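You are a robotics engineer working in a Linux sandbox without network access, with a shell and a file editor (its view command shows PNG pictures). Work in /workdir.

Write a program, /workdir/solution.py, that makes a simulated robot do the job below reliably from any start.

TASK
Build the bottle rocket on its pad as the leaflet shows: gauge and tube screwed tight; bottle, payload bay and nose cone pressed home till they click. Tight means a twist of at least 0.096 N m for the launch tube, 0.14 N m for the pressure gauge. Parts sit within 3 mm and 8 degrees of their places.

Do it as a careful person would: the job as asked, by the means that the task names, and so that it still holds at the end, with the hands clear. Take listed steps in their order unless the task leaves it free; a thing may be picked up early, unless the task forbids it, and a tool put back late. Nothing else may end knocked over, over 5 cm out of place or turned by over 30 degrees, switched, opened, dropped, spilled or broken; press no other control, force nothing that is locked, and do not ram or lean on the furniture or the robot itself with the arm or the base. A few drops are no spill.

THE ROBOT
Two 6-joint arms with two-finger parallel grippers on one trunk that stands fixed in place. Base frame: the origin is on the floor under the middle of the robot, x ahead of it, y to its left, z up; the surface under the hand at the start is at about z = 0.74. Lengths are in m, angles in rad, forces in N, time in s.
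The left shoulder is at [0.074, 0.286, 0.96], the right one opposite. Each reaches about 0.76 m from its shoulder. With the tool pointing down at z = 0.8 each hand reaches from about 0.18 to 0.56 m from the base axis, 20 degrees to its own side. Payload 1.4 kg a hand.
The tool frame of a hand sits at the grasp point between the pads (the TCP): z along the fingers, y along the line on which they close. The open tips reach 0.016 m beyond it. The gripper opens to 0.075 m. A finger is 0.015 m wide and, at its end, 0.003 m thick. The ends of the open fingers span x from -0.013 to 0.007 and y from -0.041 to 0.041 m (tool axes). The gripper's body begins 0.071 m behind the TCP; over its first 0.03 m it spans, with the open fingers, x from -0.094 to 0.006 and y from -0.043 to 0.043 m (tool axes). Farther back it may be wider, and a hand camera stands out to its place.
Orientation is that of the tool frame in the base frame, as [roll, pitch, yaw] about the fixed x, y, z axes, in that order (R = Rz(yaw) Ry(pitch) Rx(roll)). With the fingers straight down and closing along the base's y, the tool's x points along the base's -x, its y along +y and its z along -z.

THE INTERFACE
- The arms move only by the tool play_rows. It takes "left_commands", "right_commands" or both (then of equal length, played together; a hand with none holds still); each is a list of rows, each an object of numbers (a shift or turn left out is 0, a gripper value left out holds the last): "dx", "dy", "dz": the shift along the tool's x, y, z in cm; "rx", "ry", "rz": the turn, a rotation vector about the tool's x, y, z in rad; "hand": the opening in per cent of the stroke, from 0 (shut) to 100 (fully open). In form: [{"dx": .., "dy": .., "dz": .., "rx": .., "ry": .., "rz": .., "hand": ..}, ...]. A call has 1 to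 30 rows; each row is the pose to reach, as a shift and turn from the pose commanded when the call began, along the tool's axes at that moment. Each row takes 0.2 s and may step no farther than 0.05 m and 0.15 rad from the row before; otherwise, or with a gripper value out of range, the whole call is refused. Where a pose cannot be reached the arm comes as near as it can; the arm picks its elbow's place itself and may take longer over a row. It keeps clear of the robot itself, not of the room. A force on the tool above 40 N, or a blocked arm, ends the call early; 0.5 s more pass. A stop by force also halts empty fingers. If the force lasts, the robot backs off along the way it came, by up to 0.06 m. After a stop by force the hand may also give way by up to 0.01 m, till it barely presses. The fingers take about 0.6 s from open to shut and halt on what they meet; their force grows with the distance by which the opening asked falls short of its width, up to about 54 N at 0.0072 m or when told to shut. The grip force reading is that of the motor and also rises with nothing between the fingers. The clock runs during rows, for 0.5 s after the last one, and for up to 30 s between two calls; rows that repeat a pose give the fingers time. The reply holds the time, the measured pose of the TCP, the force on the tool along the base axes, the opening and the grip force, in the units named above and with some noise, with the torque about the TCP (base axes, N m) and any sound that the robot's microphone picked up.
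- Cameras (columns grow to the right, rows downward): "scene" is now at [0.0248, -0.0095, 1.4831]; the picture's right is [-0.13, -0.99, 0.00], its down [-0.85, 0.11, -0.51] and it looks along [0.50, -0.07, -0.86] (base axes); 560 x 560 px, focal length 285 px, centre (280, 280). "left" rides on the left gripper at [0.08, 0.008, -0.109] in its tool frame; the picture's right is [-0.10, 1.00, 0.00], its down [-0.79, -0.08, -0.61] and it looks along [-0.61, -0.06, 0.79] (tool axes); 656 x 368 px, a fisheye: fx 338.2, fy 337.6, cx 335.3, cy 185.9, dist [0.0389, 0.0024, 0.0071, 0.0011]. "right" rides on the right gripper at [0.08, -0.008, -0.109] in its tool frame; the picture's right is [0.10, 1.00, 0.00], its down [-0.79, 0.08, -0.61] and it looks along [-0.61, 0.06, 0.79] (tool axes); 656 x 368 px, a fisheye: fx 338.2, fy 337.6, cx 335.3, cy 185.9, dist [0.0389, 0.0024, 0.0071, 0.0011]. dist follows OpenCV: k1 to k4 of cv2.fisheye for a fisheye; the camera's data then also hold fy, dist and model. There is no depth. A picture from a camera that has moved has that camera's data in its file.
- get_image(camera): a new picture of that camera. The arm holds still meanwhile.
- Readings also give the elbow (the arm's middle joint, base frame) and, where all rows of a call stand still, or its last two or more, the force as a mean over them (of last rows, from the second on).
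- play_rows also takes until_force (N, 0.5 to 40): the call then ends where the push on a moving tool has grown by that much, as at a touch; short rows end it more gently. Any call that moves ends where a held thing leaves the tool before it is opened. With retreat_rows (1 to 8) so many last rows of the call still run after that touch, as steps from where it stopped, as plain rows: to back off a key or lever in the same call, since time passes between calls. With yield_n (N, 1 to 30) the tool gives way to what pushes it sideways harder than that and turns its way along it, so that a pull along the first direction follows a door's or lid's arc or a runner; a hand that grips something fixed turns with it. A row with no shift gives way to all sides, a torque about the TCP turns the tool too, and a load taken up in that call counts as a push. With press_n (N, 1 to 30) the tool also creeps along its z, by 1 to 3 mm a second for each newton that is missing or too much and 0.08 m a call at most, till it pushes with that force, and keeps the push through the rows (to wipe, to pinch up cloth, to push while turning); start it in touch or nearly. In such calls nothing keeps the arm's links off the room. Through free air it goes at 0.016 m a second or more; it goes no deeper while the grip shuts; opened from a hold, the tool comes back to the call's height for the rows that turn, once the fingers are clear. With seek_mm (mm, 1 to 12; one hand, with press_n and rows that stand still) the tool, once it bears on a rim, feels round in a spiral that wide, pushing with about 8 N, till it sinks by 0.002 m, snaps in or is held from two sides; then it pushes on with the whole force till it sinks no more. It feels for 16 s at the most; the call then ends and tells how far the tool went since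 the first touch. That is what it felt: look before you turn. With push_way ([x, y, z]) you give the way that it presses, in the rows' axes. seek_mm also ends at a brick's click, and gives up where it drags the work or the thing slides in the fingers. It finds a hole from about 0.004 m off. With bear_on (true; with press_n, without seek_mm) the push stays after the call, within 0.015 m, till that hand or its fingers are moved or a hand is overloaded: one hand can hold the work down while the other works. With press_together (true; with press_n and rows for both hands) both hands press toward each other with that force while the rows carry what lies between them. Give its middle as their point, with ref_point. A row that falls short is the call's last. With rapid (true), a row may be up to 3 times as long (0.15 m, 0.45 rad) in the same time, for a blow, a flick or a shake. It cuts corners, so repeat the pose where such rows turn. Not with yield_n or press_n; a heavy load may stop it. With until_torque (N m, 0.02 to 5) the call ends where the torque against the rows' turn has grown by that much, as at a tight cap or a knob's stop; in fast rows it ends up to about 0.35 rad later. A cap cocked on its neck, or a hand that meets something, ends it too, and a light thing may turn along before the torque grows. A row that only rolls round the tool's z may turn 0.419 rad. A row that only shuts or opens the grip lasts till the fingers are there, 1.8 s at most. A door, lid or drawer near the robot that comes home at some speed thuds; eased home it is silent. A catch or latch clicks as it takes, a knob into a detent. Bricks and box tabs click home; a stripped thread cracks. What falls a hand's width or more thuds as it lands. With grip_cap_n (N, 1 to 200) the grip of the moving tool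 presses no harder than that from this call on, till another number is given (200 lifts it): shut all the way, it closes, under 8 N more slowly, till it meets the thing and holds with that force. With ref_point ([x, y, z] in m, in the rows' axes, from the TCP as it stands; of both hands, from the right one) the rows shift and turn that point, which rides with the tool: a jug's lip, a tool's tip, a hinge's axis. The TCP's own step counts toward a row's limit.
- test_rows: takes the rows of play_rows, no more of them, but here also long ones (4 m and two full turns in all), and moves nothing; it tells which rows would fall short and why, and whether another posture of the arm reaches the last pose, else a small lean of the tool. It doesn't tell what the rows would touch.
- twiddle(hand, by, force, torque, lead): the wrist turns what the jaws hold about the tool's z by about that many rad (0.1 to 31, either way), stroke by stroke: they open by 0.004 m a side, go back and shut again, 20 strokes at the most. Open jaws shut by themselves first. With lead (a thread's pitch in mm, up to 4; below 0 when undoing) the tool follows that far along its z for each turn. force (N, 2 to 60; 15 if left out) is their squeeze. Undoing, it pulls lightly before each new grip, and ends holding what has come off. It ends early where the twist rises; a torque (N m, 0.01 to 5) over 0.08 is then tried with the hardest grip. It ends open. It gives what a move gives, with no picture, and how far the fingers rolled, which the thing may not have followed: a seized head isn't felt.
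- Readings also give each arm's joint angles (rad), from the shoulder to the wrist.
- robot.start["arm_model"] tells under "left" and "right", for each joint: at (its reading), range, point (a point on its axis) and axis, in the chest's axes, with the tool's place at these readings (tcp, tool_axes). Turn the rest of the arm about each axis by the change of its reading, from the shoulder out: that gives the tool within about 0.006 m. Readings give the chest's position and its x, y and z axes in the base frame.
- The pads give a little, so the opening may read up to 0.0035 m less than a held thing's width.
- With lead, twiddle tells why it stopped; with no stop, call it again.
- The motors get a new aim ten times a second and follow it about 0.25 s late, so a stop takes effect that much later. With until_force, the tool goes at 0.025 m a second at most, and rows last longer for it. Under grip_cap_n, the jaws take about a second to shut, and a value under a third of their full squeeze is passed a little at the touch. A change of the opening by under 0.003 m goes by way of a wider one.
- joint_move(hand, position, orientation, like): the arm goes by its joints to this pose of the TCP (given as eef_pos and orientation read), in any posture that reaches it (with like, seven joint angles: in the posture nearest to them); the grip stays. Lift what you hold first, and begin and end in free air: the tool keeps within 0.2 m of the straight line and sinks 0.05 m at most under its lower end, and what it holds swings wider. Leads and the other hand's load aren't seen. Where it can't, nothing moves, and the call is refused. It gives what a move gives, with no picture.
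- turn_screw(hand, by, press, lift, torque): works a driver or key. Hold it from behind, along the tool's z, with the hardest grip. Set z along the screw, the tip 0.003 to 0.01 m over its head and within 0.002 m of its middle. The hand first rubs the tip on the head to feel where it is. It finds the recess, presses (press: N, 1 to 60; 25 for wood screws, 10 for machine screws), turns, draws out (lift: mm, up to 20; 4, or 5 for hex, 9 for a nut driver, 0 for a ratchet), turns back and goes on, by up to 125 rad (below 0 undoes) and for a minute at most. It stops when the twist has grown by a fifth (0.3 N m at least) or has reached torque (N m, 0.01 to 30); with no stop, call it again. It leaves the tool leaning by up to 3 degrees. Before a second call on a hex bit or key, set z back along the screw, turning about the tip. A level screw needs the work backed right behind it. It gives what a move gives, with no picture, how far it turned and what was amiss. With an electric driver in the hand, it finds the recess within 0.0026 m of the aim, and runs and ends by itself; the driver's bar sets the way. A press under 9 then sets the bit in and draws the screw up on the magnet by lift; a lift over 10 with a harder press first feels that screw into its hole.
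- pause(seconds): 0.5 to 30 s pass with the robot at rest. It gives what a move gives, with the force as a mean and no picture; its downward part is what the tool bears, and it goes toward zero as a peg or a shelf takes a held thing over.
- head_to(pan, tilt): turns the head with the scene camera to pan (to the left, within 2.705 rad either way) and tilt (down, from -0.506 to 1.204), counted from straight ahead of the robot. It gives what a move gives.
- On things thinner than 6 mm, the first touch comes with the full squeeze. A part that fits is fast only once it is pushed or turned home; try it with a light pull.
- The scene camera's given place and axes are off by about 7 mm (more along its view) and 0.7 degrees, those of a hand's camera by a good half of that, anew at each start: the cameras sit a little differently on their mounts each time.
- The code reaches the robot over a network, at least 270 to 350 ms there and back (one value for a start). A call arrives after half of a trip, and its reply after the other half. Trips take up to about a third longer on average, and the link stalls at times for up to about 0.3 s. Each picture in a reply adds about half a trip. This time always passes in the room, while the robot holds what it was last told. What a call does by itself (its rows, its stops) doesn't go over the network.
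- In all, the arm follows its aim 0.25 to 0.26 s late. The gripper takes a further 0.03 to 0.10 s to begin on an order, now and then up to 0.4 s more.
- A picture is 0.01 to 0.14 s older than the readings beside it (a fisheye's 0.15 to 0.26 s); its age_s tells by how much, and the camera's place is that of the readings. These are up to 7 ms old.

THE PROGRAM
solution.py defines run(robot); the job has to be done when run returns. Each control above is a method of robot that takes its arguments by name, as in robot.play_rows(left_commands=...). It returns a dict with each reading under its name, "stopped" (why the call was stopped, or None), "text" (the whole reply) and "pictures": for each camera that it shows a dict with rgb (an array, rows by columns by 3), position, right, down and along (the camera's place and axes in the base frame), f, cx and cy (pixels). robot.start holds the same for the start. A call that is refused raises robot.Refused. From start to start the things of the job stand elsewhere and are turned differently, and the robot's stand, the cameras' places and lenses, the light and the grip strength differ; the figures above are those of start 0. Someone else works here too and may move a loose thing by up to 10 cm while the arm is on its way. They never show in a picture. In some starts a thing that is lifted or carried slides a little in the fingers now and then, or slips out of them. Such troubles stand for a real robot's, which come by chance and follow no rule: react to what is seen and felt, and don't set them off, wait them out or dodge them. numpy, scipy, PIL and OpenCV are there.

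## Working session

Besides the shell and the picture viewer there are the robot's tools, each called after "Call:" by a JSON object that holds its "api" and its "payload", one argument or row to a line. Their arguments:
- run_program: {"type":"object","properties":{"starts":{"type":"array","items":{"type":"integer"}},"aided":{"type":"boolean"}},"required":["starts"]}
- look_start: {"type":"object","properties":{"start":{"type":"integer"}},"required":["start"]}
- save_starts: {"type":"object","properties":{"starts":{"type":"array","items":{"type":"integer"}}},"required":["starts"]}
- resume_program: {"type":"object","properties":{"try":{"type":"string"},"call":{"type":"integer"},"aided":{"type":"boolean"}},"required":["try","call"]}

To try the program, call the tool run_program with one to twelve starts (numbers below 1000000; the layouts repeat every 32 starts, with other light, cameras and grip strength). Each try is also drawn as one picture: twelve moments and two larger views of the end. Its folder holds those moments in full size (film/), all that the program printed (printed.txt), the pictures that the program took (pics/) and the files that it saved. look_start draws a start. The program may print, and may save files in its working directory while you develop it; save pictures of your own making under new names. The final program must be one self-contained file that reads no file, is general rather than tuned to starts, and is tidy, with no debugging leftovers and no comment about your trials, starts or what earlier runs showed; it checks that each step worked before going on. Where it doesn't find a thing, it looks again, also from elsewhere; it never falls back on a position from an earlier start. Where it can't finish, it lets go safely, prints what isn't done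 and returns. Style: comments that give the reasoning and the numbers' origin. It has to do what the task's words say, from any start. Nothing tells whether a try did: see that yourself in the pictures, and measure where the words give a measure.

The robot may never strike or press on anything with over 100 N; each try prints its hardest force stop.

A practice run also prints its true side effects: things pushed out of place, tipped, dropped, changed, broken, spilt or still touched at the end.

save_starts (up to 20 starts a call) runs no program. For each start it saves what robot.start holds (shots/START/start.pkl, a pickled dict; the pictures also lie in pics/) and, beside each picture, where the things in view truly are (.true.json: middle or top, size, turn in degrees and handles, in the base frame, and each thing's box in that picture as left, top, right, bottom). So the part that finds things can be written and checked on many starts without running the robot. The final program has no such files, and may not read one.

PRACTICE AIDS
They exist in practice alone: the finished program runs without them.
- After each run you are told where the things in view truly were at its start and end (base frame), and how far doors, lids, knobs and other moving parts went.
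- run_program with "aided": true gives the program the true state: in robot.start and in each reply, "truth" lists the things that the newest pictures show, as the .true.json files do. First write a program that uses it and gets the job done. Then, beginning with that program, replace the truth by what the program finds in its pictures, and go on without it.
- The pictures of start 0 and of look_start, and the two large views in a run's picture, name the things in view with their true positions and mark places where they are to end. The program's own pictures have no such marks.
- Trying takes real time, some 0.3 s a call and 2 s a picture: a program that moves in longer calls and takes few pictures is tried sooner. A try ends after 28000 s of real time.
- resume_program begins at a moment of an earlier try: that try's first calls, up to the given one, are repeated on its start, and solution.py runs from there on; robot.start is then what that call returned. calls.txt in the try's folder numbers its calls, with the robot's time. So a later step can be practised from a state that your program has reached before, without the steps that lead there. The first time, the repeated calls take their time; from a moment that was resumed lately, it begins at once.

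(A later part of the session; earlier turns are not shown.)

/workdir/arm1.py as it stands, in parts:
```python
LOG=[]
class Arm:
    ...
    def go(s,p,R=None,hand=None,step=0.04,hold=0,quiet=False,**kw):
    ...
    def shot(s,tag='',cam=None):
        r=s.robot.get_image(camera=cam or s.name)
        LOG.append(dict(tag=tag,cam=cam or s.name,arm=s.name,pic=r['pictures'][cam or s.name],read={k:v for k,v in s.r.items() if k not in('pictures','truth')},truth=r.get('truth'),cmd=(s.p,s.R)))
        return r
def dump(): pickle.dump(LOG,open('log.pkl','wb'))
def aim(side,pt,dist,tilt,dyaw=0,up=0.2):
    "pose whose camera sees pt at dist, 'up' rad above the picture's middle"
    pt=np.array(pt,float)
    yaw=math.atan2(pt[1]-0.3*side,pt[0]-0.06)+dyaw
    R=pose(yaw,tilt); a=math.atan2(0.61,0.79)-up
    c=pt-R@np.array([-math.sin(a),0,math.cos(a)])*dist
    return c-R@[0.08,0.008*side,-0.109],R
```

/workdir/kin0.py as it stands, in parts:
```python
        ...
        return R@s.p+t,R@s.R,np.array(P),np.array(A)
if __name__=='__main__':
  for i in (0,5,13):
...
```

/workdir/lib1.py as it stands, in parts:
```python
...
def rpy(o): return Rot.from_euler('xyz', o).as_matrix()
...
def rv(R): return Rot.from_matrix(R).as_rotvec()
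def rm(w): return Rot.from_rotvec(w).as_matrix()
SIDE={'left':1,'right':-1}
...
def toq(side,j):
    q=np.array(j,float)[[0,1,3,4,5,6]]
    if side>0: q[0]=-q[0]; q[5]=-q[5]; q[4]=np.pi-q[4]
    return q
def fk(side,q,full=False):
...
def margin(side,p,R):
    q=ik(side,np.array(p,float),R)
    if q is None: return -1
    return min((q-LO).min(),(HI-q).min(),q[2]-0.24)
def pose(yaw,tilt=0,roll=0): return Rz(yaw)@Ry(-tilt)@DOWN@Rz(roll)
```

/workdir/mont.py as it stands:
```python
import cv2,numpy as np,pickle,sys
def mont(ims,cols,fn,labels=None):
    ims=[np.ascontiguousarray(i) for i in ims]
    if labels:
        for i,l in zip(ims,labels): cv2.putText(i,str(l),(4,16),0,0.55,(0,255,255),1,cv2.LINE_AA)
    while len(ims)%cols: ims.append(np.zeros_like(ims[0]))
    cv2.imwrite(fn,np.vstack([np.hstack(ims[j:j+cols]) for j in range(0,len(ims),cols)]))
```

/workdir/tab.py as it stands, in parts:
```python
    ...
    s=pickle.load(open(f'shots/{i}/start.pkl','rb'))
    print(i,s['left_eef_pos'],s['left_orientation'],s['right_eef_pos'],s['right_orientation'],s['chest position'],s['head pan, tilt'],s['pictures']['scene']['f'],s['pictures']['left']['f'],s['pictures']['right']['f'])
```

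```bash
cd /workdir; cat > sfm.py <<'E'
from lib1 import *
import sys, scipy.sparse as sp, scipy.sparse.linalg as spl
K=np.array([0.0389,0.0024,0.0071,0.0011]); FX,FY,CX,CY=338.2,337.6,335.3,185.9
def proj(X):
    r=np.hypot(X[...,0],X[...,1])+1e-12; t=np.arctan2(r,X[...,2]); t2=t*t
    d=t*(1+t2*(K[0]+t2*(K[1]+t2*(K[2]+t2*K[3]))))/r
    return np.stack([FX*X[...,0]*d+CX,FY*X[...,1]*d+CY],-1)
def rays(uv):
    x=(uv[...,0]-CX)/FX; y=(uv[...,1]-CY)/FY; d=np.hypot(x,y)+1e-12; t=d.copy()
    for _ in range(8): t2=t*t; t=d/(1+t2*(K[0]+t2*(K[1]+t2*(K[2]+t2*K[3]))))
    return np.stack([np.sin(t)*x/d,np.sin(t)*y/d,np.cos(t)],-1)
def campose(pic): return np.array(pic['position']),Rot.from_matrix(np.array([pic['right'],pic['down'],pic['along']]).T).as_matrix()
def main(runs,out):
    L=[l for r in runs for l in pickle.load(open(f'runs/{r}/log.pkl','rb')) if l['cam']!='scene']
    mask={}
    for c in SIDE:
        g=np.stack([l['pic']['rgb'].max(2) for l in L if l['cam']==c]); m=(np.percentile(g,80,axis=0)<105).astype(np.uint8)
        mask[c]=(1-cv2.dilate(m,np.ones((13,13))))*255; cv2.imwrite(f'v/mask_{c}.png',mask[c])
    sift=cv2.SIFT_create(1500,contrastThreshold=0.015,enable_precise_upscale=True); F=[]
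    for l in L:
        k,d=sift.detectAndCompute(cv2.cvtColor(l['pic']['rgb'],cv2.COLOR_RGB2GRAY),mask[l['cam']])
        d=np.sqrt(d/d.sum(1,keepdims=True)); uv=np.array([x.pt for x in k]); F.append((uv,d,rays(uv)))
    C=[campose(l['pic']) for l in L]
    par={}
    def find(a):
        while par.setdefault(a,a)!=a: par[a]=par[par[a]]; a=par[a]
        return a
    for i in range(len(L)):
        for j in range(i):
            S=F[i][1]@F[j][1].T; b=S.argmax(1); s=np.sort(S,1)[:,-2:]; dd=np.sqrt(np.maximum(2-2*s,1e-9))
            ok=(dd[:,1]<0.75*dd[:,0])&(S.argmax(0)[b]==np.arange(len(b)))
            a=np.where(ok)[0]; b=b[ok]
            if len(a)<14: continue
            x=F[i][2][a]; y=F[j][2][b]
            E,m=cv2.findEssentialMat(x[:,:2]/x[:,2:],y[:,:2]/y[:,2:],np.eye(3),cv2.RANSAC,0.999,0.003)
            if E is None or m.sum()<14: continue
            for u,v in zip(a[m[:,0]>0],b[m[:,0]>0]): par[find((i,u))]=find((j,v))
    tr={}
    for a in list(par): tr.setdefault(find(a),[]).append(a)
    tr=[t for t in tr.values() if len(t)>=3 and len({i for i,_ in t})==len(t)]
    P=np.array([c[0] for c in C]); Rc=np.array([c[1] for c in C]); P0=P.copy(); R0=Rc.copy()
    X=[];ci=[];pi=[];uv=[]
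    for t in tr:
        A=np.zeros((3,3)); b=np.zeros(3)
        for i,u in t: d=Rc[i]@F[i][2][u]; M=np.eye(3)-np.outer(d,d); A+=M; b+=M@P[i]
        if np.linalg.eigvalsh(A)[0]/len(t)<0.004: continue
        x=np.linalg.solve(A,b)
        if any((x-P[i])@(Rc[i]@F[i][2][u])<0.08 for i,u in t): continue
        for i,u in t: ci.append(i); pi.append(len(X)); uv.append(F[i][0][u])
        X.append(x)
    X=np.array(X); ci=np.array(ci); pi=np.array(pi); uv=np.array(uv); n=len(L); print(n,len(X),len(ci))
    for it in range(40):
        sc=max(0.5,20*0.8**it)
        Y=np.einsum('nji,nj->ni',Rc[ci],X[pi]-P[ci]); u=proj(Y); e=u-uv
        D=np.stack([(proj(Y+np.eye(3)[k]*1e-6)-u)/1e-6 for k in range(3)],-1)@Rc[ci].transpose(0,2,1)
        Jr=-np.cross((X[pi]-P[ci])[:,None,:],D)
        w=1/np.sqrt(1+(e**2).sum(1)/sc**2)/0.4
        J=np.concatenate([-D,Jr,D],2)*w[:,None,None]
        cols=np.concatenate([ci[:,None]*6+np.arange(6),6*n+pi[:,None]*3+np.arange(3)],1)
        J=sp.csr_matrix((J.ravel(),(np.repeat(np.arange(2*len(ci)),9),np.repeat(cols[:,None],2,1).ravel())),shape=(2*len(ci),6*n+3*len(X)))
        pw=np.r_[np.tile([1/.02]*3+[1/.2]*3,n),np.ones(3*len(X))*3]**2
        pe=np.r_[np.hstack([P-P0,rv(Rc@R0.transpose(0,2,1))]).ravel(),np.zeros(3*len(X))]
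        d=-spl.spsolve((J.T@J+sp.diags(pw)).tocsc(),J.T@(e*w[:,None]).ravel()+pw*pe,permc_spec='MMD_AT_PLUS_A')
        c=d[:6*n].reshape(n,6); P+=c[:,:3]; Rc=rm(c[:,3:])@Rc; X+=d[6*n:].reshape(-1,3)
    en=np.linalg.norm(e,axis=1); print(np.median(en),(en<1).mean())
    for i,l in enumerate(L):
        l['P']=P[i]; l['R']=Rc[i]; l['n']=int(((ci==i)&(en<1)).sum())
    pickle.dump(L,open(out,'wb'))
    return L
if __name__=='__main__':
    L=main(sys.argv[2:],sys.argv[1])
    for i,l in enumerate(L):
        p,R=campose(l['pic'])
        if i%3==0 or l['tag'].startswith('hys'): print(i,l['cam'],l['tag'],l['n'],((l['P']-p)*1000).round(1),np.degrees(rv(l['R']@R.T)).round(2))
E
time python3 sfm.py s0.pkl 007_start0 006_start0; time python3 sfm.py s4.pkl 007_start4 | head -24
```

```text
85 1407 9755
0.22722950577055878 0.822655048692978
0 left cal 277 [ 1.8  2.4 -5.3] [ 2.4  -2.69 -0.1 ]
3 left cal 179 [ 4.1  2.3 -8.2] [ 2.01 -3.24 -0.15]
6 left cal 70 [-0.   2.7 -2.8] [ 2.91 -1.79 -0.13]
9 left cal 26 [-0.9  1.4 -1.9] [ 2.9  -1.74 -0.19]
12 left cal 35 [-1.5 -3.3  0.7] [ 2.73 -2.21 -0.17]
15 left cal 97 [-1.4 -5.2 -0.6] [ 2.25 -2.34 -1.12]
18 left cal 117 [ 1.1  0.4 -5.7] [ 2.38 -2.61 -0.89]
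21 left cal 141 [ 0.7  0.5 -4.7] [ 2.46 -2.61 -0.54]
24 left cal 61 [ 0.3 -2.  -2.8] [ 2.36 -2.42 -0.69]
27 right cal 73 [-1.9 -1.5  2.9] [0.08 2.26 0.88]
30 right cal 194 [-0.5 -1.9  2.9] [1.12 2.14 1.09]
33 right cal 95 [ 2.5 -3.2  4.2] [0.54 1.7  0.73]
36 right cal 58 [0.2 0.4 3.7] [1.27 1.91 1.12]
39 right cal 101 [0.3 0.3 5.1] [1.67 2.06 1.01]
42 right cal 108 [ 1.2 -2.5  4.7] [0.51 2.09 0.75]
45 right cal 174 [ 0.2 -3.7  3.9] [0.22 2.2  1.03]
48 right cal 37 [ 3.6 -2.   5.7] [0.58 1.75 0.65]
51 right cal 91 [ 0.3 -1.7  4.5] [0.31 2.01 0.7 ]
52 right hys01 129 [ 0.8 -1.1  4. ] [1.29 2.01 0.91]
53 right hys0-1 115 [ 1.1 -1.3  4.5] [1.29 2.08 0.69]
54 right hys11 112 [ 1.  -0.7  4.1] [1.3  2.02 0.76]
55 right hys1-1 127 [ 1.1 -0.4  5.2] [1.27 2.16 0.82]
56 right hys21 131 [ 0.8 -1.4  4.4] [1.28 2.02 0.75]
57 right hys2-1 117 [ 0.8 -1.7  4.1] [1.25 2.04 0.74]
58 right hys31 129 [ 0.9 -1.9  4.2] [1.32 2.09 0.74]
59 right hys3-1 121 [ 0.8 -1.5  4.4] [1.23 2.07 0.77]
60 right hys41 123 [ 0.9 -1.5  4.2] [1.23 2.03 0.68]
61 right hys4-1 114 [ 1.  -1.2  3.8] [1.33 2.   0.66]
62 right hys51 113 [ 1.  -0.8  3.7] [1.27 2.   0.73]
63 right hys5-1 123 [ 1.1 -0.9  5. ] [1.22 2.14 0.85]
66 right ballast weight 6 [ 6.2 -1.2 13.6] [1.58 2.84 0.98]
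69 right neck seal 89 [-0.6 -7.  -0.1] [-0.57  1.73  1.64]
72 right fin 22 [ 25.7 -28.9 -29.4] [5.3  0.77 4.47]
75 right pad 23 [2.7 1.1 6.8] [2.08 1.57 0.56]
78 left collar 87 [ 7.  -2.2 -9.4] [ 2.   -2.61 -1.16]
81 left can 0 [0. 0. 0.] [0. 0. 0.]
84 left gauge 0 [0. 0. 0.] [0. 0. 0.]
64 1651 11124
0.2870300900716767 0.7889248471772744
0 left cal 169 [2.9 5.5 2.1] [0.22 2.64 1.22]
3 left cal 81 [-1.8 -1.9  3. ] [-2.23  1.76  2.04]
6 left cal 147 [ 0.7 -3.1  4.6] [-2.44  1.75  1.84]
9 left cal 133 [ 0.5  2.7 -3. ] [-0.93  2.99  1.57]
12 left cal 74 [0.5 0.2 3.4] [-1.21  2.48  1.67]
15 left cal 162 [4.6 7.8 1.2] [0.97 2.42 1.54]
18 left cal 63 [2.9 4.2 4.2] [-0.55  2.23  2.13]
21 left cal 194 [-0.3  0.6  5.7] [-2.07  2.37  1.42]
24 left cal 47 [1.7 4.9 3.9] [0.14 2.31 2.25]
27 right cal 211 [-1.3 -0.8 -0.9] [-1.33 -1.06  0.14]
30 right cal 120 [ 1.4 -4.  -7.4] [-1.5  -1.67 -0.07]
33 right cal 309 [ 0.4 -3.4 -2.1] [-1.34 -0.99 -0.46]
36 right cal 242 [-0.4 -1.1 -1.6] [-1.22 -0.83 -0.13]
39 right cal 178 [-2.   0.1  0.1] [-1.3  -0.79  0.11]
42 right cal 188 [-0.5 -2.5 -2.8] [-1.45 -1.35  0.04]
45 right cal 304 [-2.2 -1.4 -1. ] [-1.43 -0.97  0.02]
48 right cal 237 [ 0.3 -3.2 -4.5] [-1.47 -1.4  -0.16]
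51 right cal 164 [ 2.2 -3.5 -5.7] [-1.38 -1.22 -0.16]
52 right hys01 97 [-1.   0.3 -0.9] [-1.24 -0.64  0.15]
53 right hys0-1 97 [-0.9 -0.  -0.4] [-1.29 -0.62 -0.05]
54 right hys11 85 [-1.4  0.4 -0.6] [-1.28 -0.69  0.07]
55 right hys1-1 108 [-1.3  0.9 -0.2] [-1.26 -0.63  0.14]
real	1m19.242s
user	1m57.676s
sys	0m1.602s

real	1m26.945s
user	2m16.462s
sys	0m1.213s
```

```bash
cd /workdir; cat > reg.py <<'E'
from sfm import *
from scipy.optimize import least_squares
def grav(side,q):
    p,R,P,A=fk(side,q,True)
    cm=[(P[1]+P[2])/2,(P[2]+P[3])/2,(P[3]+P[4])/2,P[4]+R[:,2]*0.06]; m=[1.2,1.0,0.4,0.9]; first=[1,2,3,5]
    return np.array([sum(A[j]@np.cross(c-P[j],[0,0,-9.8*mm]) for c,mm,f in zip(cm,m,first) if f>=j) for j in range(6)])
def fit(L,use,verbose=True):
    L=[l for l in L if l['n']>=50]
    D=[]
    for l in L:
        s=SIDE[l['cam']]; p,R=campose(l['pic']); tp=np.array(l['read'][l['cam']+'_eef_pos'])
        q=toq(s,l['read'][l['cam']+'_joint angles']); tp,tR,P,A=fk(s,q,True)
        # linear model of camera twist
        cols=[]
        if 'mount' in use:
            for k in range(3): cols.append(np.r_[tR[:,k],0,0,0])
            for k in range(3): cols.append(np.r_[np.cross(tR[:,k],p-tp),tR[:,k]])
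        if 'joint' in use:
            for j in range(1,5): cols.append(np.r_[np.cross(A[j],p-P[j]),A[j]])
        if 'base' in use:
            for k in range(3): cols.append(np.r_[np.eye(3)[k],0,0,0])
            for k in range(3): cols.append(np.r_[np.cross(np.eye(3)[k],p-P[0]),np.eye(3)[k]])
        if 'j0' in use: cols.append(np.r_[np.cross(A[0],p-P[0]),A[0]])
        if 'flex' in use:
            g=grav(s,q)
            for j in range(1,5): cols.append(np.r_[np.cross(A[j],p-P[j]),A[j]]*g[j])
        if 'gain' in use:
            for j in range(6): cols.append(np.r_[np.cross(A[j],p-P[j]),A[j]]*(q[j]-[0,.3,1.6,1,1.57,0][j]))
        B=np.array(cols).T; Z=np.zeros_like(B)
        c=p-[0.3,0,1]; G=np.array([np.r_[e,0,0,0] for e in np.eye(3)]+[np.r_[np.cross(e,c),e] for e in np.eye(3)]+[np.r_[c,0,0,0]]).T
        D.append((np.hstack([B,Z,G] if s>0 else [Z,B,G]),np.r_[l['P']-p,rv(l['R']@R.T)]))
    W=np.array([1,1,1,.35,.35,.35])/0.0005
    A=np.vstack([d[0]*W[:,None] for d in D]); b=np.hstack([d[1]*W for d in D])
    x=np.linalg.solve(A.T@A+np.eye(A.shape[1])/0.05**2,A.T@b); e=(b-A@x).reshape(-1,6)/W
    print(use,len(L),'rms mm',(e[:,:3].std(0)*1000).round(2),'deg',np.degrees(e[:,3:].std(0)).round(3))
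    n=(len(x)-7)//2
    if verbose: print((x[:n]*1000).round(1)); print((x[n:2*n]*1000).round(1)); print((x[2*n:]*1000).round(1))
for f in ('s0.pkl','s4.pkl'):
    L=pickle.load(open(f,'rb'))
    for use in (['mount'],['mount','joint','j0'],['mount','joint','j0','flex'],['mount','joint','base','flex'],['mount','joint','j0','flex','gain']): fit(L,use,len(use)<5 and 'base' not in use)
l=L[0]; p,R=campose(l['pic']); tR=rpy(l['read']['left_orientation']); print(tR.T@(p-l['read']['left_eef_pos']),tR.T@R)
L=pickle.load(open('s0.pkl','rb'));l=L[0]; p,R=campose(l['pic']); tR=rpy(l['read']['left_orientation']); print(tR.T@(p-l['read']['left_eef_pos']),tR.T@R)
E
python3 reg.py; python3 -c "
from mont import *
ims=[]
for i in range(32):
  for c in ('left','right'): ims.append(cv2.imread(f'shots/{i}/pics/000_{c}.png'))
for k,c in enumerate(('left','right')):
  mont([i[130:180,215:255] if 0 else cv2.resize(np.hstack([i[125:175,225:265],i[125:175,400:440]]),None,fx=3,fy=3,interpolation=cv2.INTER_CUBIC) for i in ims[k::2][:18]],6,f'v/{c}.png')
cv2.imwrite('v/a.png',np.vstack([cv2.imread('v/left.png'),cv2.imread('v/right.png')]))
"
```

```text
['mount'] 68 rms mm [1.39 2.01 2.01] deg [0.98  0.504 0.204]
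[ -0.8   5.7  -1.4 -37.6 -16.2  26.6]
[  3.7   0.8 -11.8 -10.9  30.7  -8.4]
[  0.5  -1.   -6.3  18.8  -1.8   7.4 -13.9]
['mount', 'joint', 'j0'] 68 rms mm [0.81 0.98 1.19] deg [0.085 0.127 0.126]
[ -4.2   3.2  -2.4  -0.8  -1.8  21.8  13.8  -5.5   0.8 -38.2 -25.5]
[  0.8   1.4 -10.1  -3.1  -0.8 -12.7   4.6   8.3  33.8 -34.1 -30.5]
[  0.8   5.6  -4.7   6.6 -20.5  28.1  -9.7]
['mount', 'joint', 'j0', 'flex'] 68 rms mm [0.78 0.9  1.  ] deg [0.081 0.104 0.125]
[ -4.    2.5  -0.3   0.7  -2.2  19.3  -1.3  -5.8   2.1 -40.8 -27.    1.4   0.2  14.9   8.1]
[  0.7   1.7  -8.4  -3.7  -4.5 -12.1  -3.8  16.5  37.8 -34.2 -29.1   1.   -2.    9.2  29.8]
[  2.    5.4  -4.    5.7 -20.6  27.   -8.6]
['mount', 'joint', 'base', 'flex'] 68 rms mm [0.69 0.83 1.  ] deg [0.071 0.106 0.122]
['mount', 'joint', 'j0', 'flex', 'gain'] 68 rms mm [0.7  0.84 0.82] deg [0.077 0.098 0.12 ]
['mount'] 59 rms mm [1.74 1.78 1.87] deg [0.769 0.46  0.158]
[  4.3   4.5  -2.6   9.1  27.7 -22.1]
[  5.3  -2.9   3.   19.8 -17.7   4.5]
[  1.9   0.1   1.3 -15.1  10.4   8.  -14.3]
['mount', 'joint', 'j0'] 59 rms mm [0.55 0.43 0.63] deg [0.078 0.101 0.107]
[ -0.3   2.5  -0.3  -2.5  -6.3 -16.5   6.6   1.7  52.1  46.4  28.9]
[ 0.   0.  -0.9  1.3 -0.6  2.9  4.2 14.3  2.3 13.1 13.1]
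[  4.7  -3.9   1.9  -0.8 -24.3  -8.5 -11. ]
['mount', 'joint', 'j0', 'flex'] 59 rms mm [0.51 0.4  0.54] deg [0.076 0.068 0.107]
[ -0.2   2.2   1.1  -2.2  -7.5 -18.7   2.   25.2  57.8  45.5  26.6   0.3  -6.5  18.2   8.5]
[ 0.5  0.  -0.1  2.3 -0.3  3.4 -5.2 27.4  6.1 12.4 13.6  0.9 -3.5  9.1 -5.9]
[  5.6  -3.5   0.9  -0.8 -24.   -8.4  -9.7]
['mount', 'joint', 'base', 'flex'] 59 rms mm [0.41 0.4  0.51] deg [0.063 0.064 0.105]
['mount', 'joint', 'j0', 'flex', 'gain'] 59 rms mm [0.41 0.4  0.55] deg [0.074 0.067 0.094]
[ 0.0801  0.0076 -0.1085] [[-0.098  -0.787  -0.6091]
 [ 0.9952 -0.0786 -0.0586]
 [-0.0018 -0.6119  0.7909]]
[ 0.08    0.0081 -0.1085] [[-0.0987 -0.7874 -0.6084]
 [ 0.9951 -0.0772 -0.0616]
 [ 0.0016 -0.6115  0.7912]]
```

View /workdir/v/a.png

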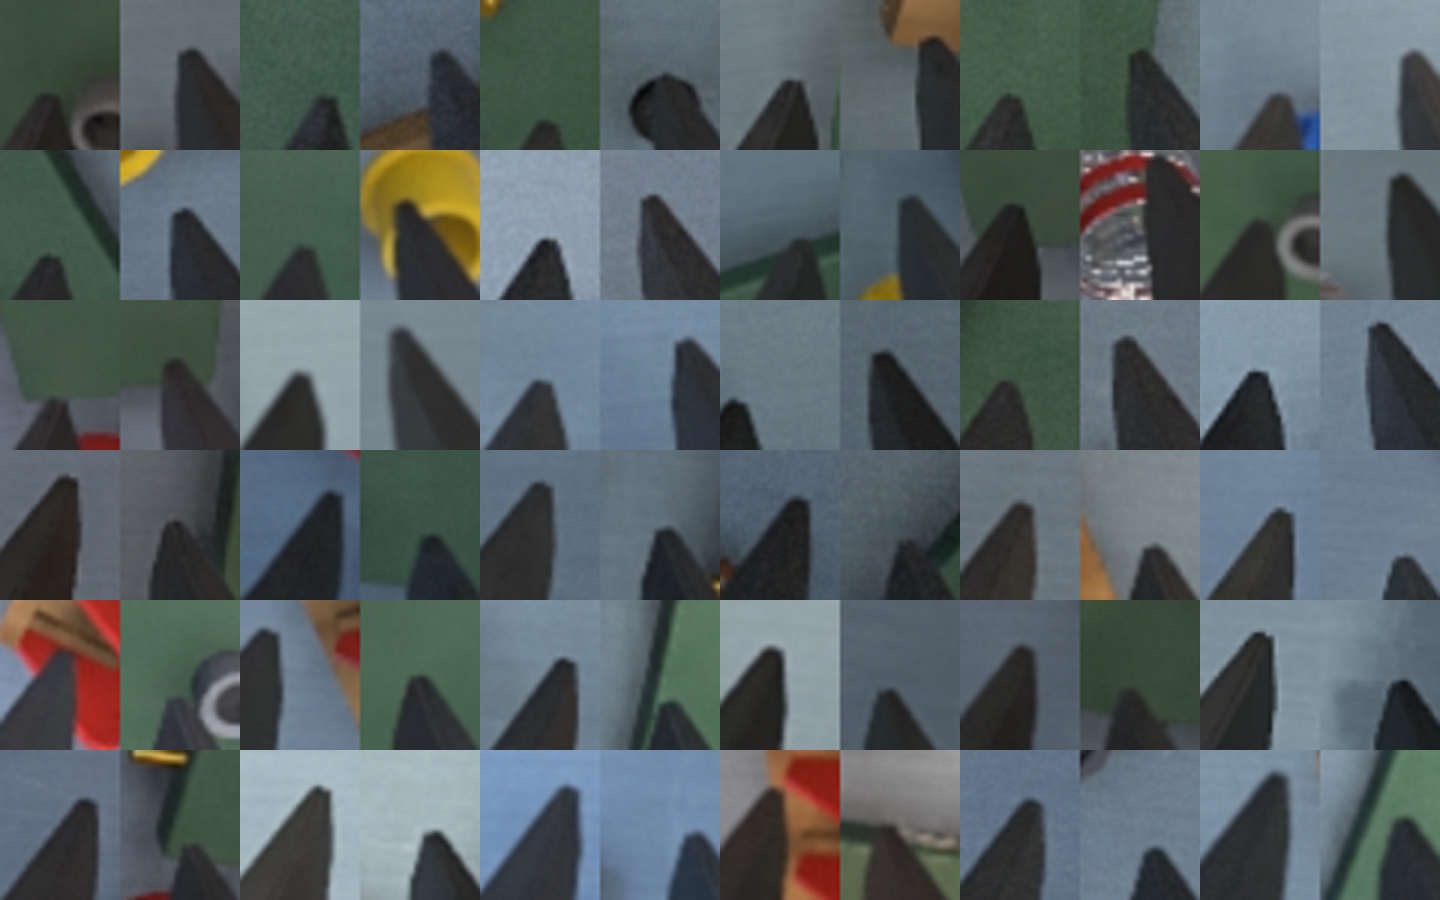

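```bash
cd /workdir; cat > e1.py <<'E'
def run(robot):
    R=Arm(robot,'right'); L=Arm(robot,'left')
    T={t['name']:t for t in robot.start['truth']}
    park={'left':[0.25,0.5,1.0],'right':[0.25,-0.5,1.0]}
    for A in (L,R): A.go(park[A.name],pose(A.side*0.6),quiet=True)
    def visit(A,name,pt,views,up=0.35):
        for dist,tilt,dy in views:
            p,Q=aim(A.side,pt,dist,tilt,dy,up)
            if margin(A.side,p,Q)<0.05: print('skip',name); continue
            A.go([*A.p[:2],max(A.p[2],0.92)],quiet=True); A.go([*p[:2],max(p[2],0.92)],Q,quiet=True); A.go(p,Q,hold=2,quiet=True); A.shot(name)
        A.go([*A.p[:2],max(A.p[2],0.92)],quiet=True)
    def top(n): return [*T[n]['centre'][:2],T[n]['foot_top_z'][1]]
    visit(R,'fin',[0.381,-0.229,0.785],[(0.13,0.5,0.3),(0.14,0.,0.),(0.13,0.3,-0.8),(0.15,-0.25,0)])
    visit(R,'fin',[0.395,-0.25,0.80],[(0.13,0.,1.5),(0.13,-0.3,-1.4)])
    visit(R,'bay',top('payload bay'),[(0.13,0.3,0.),(0.13,0.65,0)])
    visit(R,'nose',[0.355,-0.403,0.80],[(0.17,0.0,0.),(0.16,0.5,-0.3)])
    visit(R,'ballast',top('ballast weight'),[(0.12,0.0,0.),(0.12,-0.3,0)])
    visit(R,'stud',[0.36,-0.02,0.77],[(0.12,0.0,0.),(0.12,0.6,0)])
    R.go(park['right'],pose(-0.6),quiet=True)
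    visit(L,'socket',[0.408,0.095,0.782],[(0.12,-0.2,0),(0.12,0.2,0),(0.12,0.65,0)])
    visit(L,'seal',top('neck seal'),[(0.13,0.45,0),(0.14,0.7,0)])
    visit(L,'can',top('fin can'),[(0.125,-0.35,0),(0.12,0,0.8),(0.14,0,-0.8)])
    visit(L,'gauge',top('pressure gauge'),[(0.13,0.0,-0.6),(0.13,0.3,-0.8)])
    visit(L,'bottle',[0.406,0.398,0.84],[(0.2,0.0,0.),(0.19,0.45,0.2)],0.4)
    visit(L,'tube',[0.546,0.273,0.81],[(0.16,0.3,0.),(0.16,0.7,-0.2)],0.4)
    # fingers at several openings, over plain table
    L.go([0.45,0.3,0.97],pose(0,0.2),quiet=True); L.go([0.62,0.45,0.9],pose(0.2,0.6),quiet=True)
    for h in (100,75,50,25,0):
        L.go(L.p,hand=h,hold=5); L.shot(f'open{h}')
    L.go([0.45,0.3,0.97],pose(0,0.2),hand=100,quiet=True)
    # the left hand seen by the right camera
    R.go([0.33,-0.13,0.98],pose(1.35,0.8),quiet=True)
    for yaw in (0,-1.0,-1.9,0.9):
        L.go([0.36,0.1,0.95],pose(yaw,0.),hold=2); R.shot('hand'); LOG[-1]['other']=L.r
    dump()
E
cat lib1.py arm1.py e1.py > solution.py
```

```text
(no output)
```

Call:
{"api": "run_program", "payload": {
  "starts": [4],
  "aided": true
}}

```text
start 4: the program ran to its end; ended at 211 s after 132 calls; force stops 0; side effects: none; picture: runs/008_start4/film.png
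truly, at the start (base frame, m): launch pad middle [0.406, 0.054, 0.761], turned -93.0 degrees; neck seal middle [0.559, -0.006, 0.744], turned 157.0 degrees; release collar middle [0.281, -0.129, 0.763], turned 116.0 degrees; fin can middle [0.268, 0.211, 0.771], turned -78.0 degrees; rocket fin middle [0.381, -0.229, 0.778], turned -58.0 degrees; rocket fin middle [0.417, -0.207, 0.778], turned -58.0 degrees; rocket fin middle [0.453, -0.185, 0.778], turned -58.0 degrees; rocket fin middle [0.488, -0.163, 0.778], turned -58.0 degrees; ballast weight middle [0.247, -0.224, 0.749], turned -4.0 degrees; rolled parachute middle [0.366, -0.31, 0.757], turned -109.0 degrees; launch tube middle [0.546, 0.273, 0.793], turned -130.0 degrees; rocket bottle middle [0.406, 0.398, 0.809], turned 91.0 degrees; payload bay middle [0.578, -0.201, 0.756], turned -76.0 degrees; nose cone middle [0.355, -0.403, 0.786], turned 166.0 degrees; pressure gauge middle [0.319, 0.326, 0.754], turned 107.0 degrees; fin holder middle [0.433, -0.194, 0.747], turned -58.0 degrees
truly, at the end (base frame, m): launch pad middle [0.406, 0.054, 0.761], turned -93.0 degrees; neck seal middle [0.559, -0.006, 0.744], turned 157.0 degrees; release collar middle [0.28, -0.127, 0.763], turned 116.0 degrees; fin can middle [0.268, 0.211, 0.771], turned -78.0 degrees; rocket fin middle [0.382, -0.23, 0.778], turned -58.0 degrees; rocket fin middle [0.418, -0.207, 0.778], turned -58.0 degrees; rocket fin middle [0.452, -0.185, 0.778], turned -58.0 degrees; rocket fin middle [0.489, -0.163, 0.778], turned -58.0 degrees; ballast weight middle [0.247, -0.224, 0.749], turned -4.0 degrees; rolled parachute middle [0.366, -0.31, 0.757], turned -109.0 degrees; launch tube middle [0.546, 0.273, 0.793], turned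 -130.0 degrees; rocket bottle middle [0.406, 0.398, 0.809], turned 91.0 degrees; payload bay middle [0.578, -0.201, 0.756], turned -76.0 degrees; nose cone middle [0.355, -0.403, 0.786], turned 166.0 degrees; pressure gauge middle [0.319, 0.326, 0.754], turned 107.0 degrees; fin holder middle [0.434, -0.194, 0.747], turned -58.0 degrees
UNREACHABLE [ 0.4202 -0.2121  0.92  ]
UNREACHABLE [ 0.4202 -0.2121  0.92  ]
UNREACHABLE [ 0.4202 -0.2121  0.92  ]
skip bay
UNREACHABLE [0.3865 0.0156 0.92  ]
UNREACHABLE [0.3865 0.0156 0.92  ]
skip socket
skip seal
left go [0.62 0.45 0.9 ] err [ 0.5 -0.3  5.5] [ 0.35 -0.16 -0.38] F [-1.4, -1.3, -0.1] gap 0.075 
left go [0.62 0.45 0.9 ] err [-0.1 -0.3  3. ] [ 0.17  0.03 -0.14] F [-1.6, -1.1, 0.2] gap 0.056 
left go [0.62 0.45 0.9 ] err [ 0.1 -0.2  3.2] [ 0.17  0.03 -0.14] F [-0.6, 0.1, -0.1] gap 0.0379 
left go [0.62 0.45 0.9 ] err [ 0.1 -0.2  3.1] [ 0.17  0.03 -0.14] F [-0.7, 0.3, -0.3] gap 0.019 
left go [0.62 0.45 0.9 ] err [ 0.1 -0.1  3.1] [ 0.17  0.03 -0.14] F [-0.4, -0.8, 0.6] gap 0.0 
left go [0.36 0.1  0.95] err [ 1.   0.6 -0.2] [ 0.09 -0.4  -0.21] F [-1.6, 0.8, -0.2] gap 0.0748 
left go [0.36 0.1  0.95] err [ 1.2  0.7 -1.6] [0.29 0.29 0.2 ] F [0.0, -0.4, 0.8] gap 0.0748 
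left go [0.36 0.1  0.95] err [-0.1  0.3 -1.4] [0.38 0.39 0.14] F [1.2, -1.3, 0.4] gap 0.0748 
left go [0.36 0.1  0.95] err [-0.3 -0.7 -1.6] [ 0.22  0.46 -0.48] F [-0.3, -0.8, -0.3] gap 0.0748
```

```bash
cd /workdir; python3 -c "
from mont import *
L=pickle.load(open('runs/008_start4/log.pkl','rb'))
print([(i,l['tag']) for i,l in enumerate(L)])
ims=[cv2.resize(l['pic']['rgb'][:190,225:445][::-1,::-1,::-1],None,fx=2,fy=2,interpolation=cv2.INTER_CUBIC) for l in L if not l['tag'].startswith(('open','hand'))]
mont(ims[:12],4,'v/a.png',range(12)); mont(ims[12:],4,'v/b.png',range(12,40))
mont([l['pic']['rgb'][::-1,::-1,::-1] for l in L if l['tag'].startswith(('open','hand'))][1:],2,'v/c.png')
"
```

```text
[(0, 'fin'), (1, 'fin'), (2, 'fin'), (3, 'fin'), (4, 'fin'), (5, 'fin'), (6, 'bay'), (7, 'nose'), (8, 'nose'), (9, 'ballast'), (10, 'ballast'), (11, 'stud'), (12, 'stud'), (13, 'socket'), (14, 'socket'), (15, 'seal'), (16, 'can'), (17, 'can'), (18, 'can'), (19, 'gauge'), (20, 'gauge'), (21, 'bottle'), (22, 'bottle'), (23, 'tube'), (24, 'tube'), (25, 'open100'), (26, 'open75'), (27, 'open50'), (28, 'open25'), (29, 'open0'), (30, 'hand'), (31, 'hand'), (32, 'hand'), (33, 'hand')]
```

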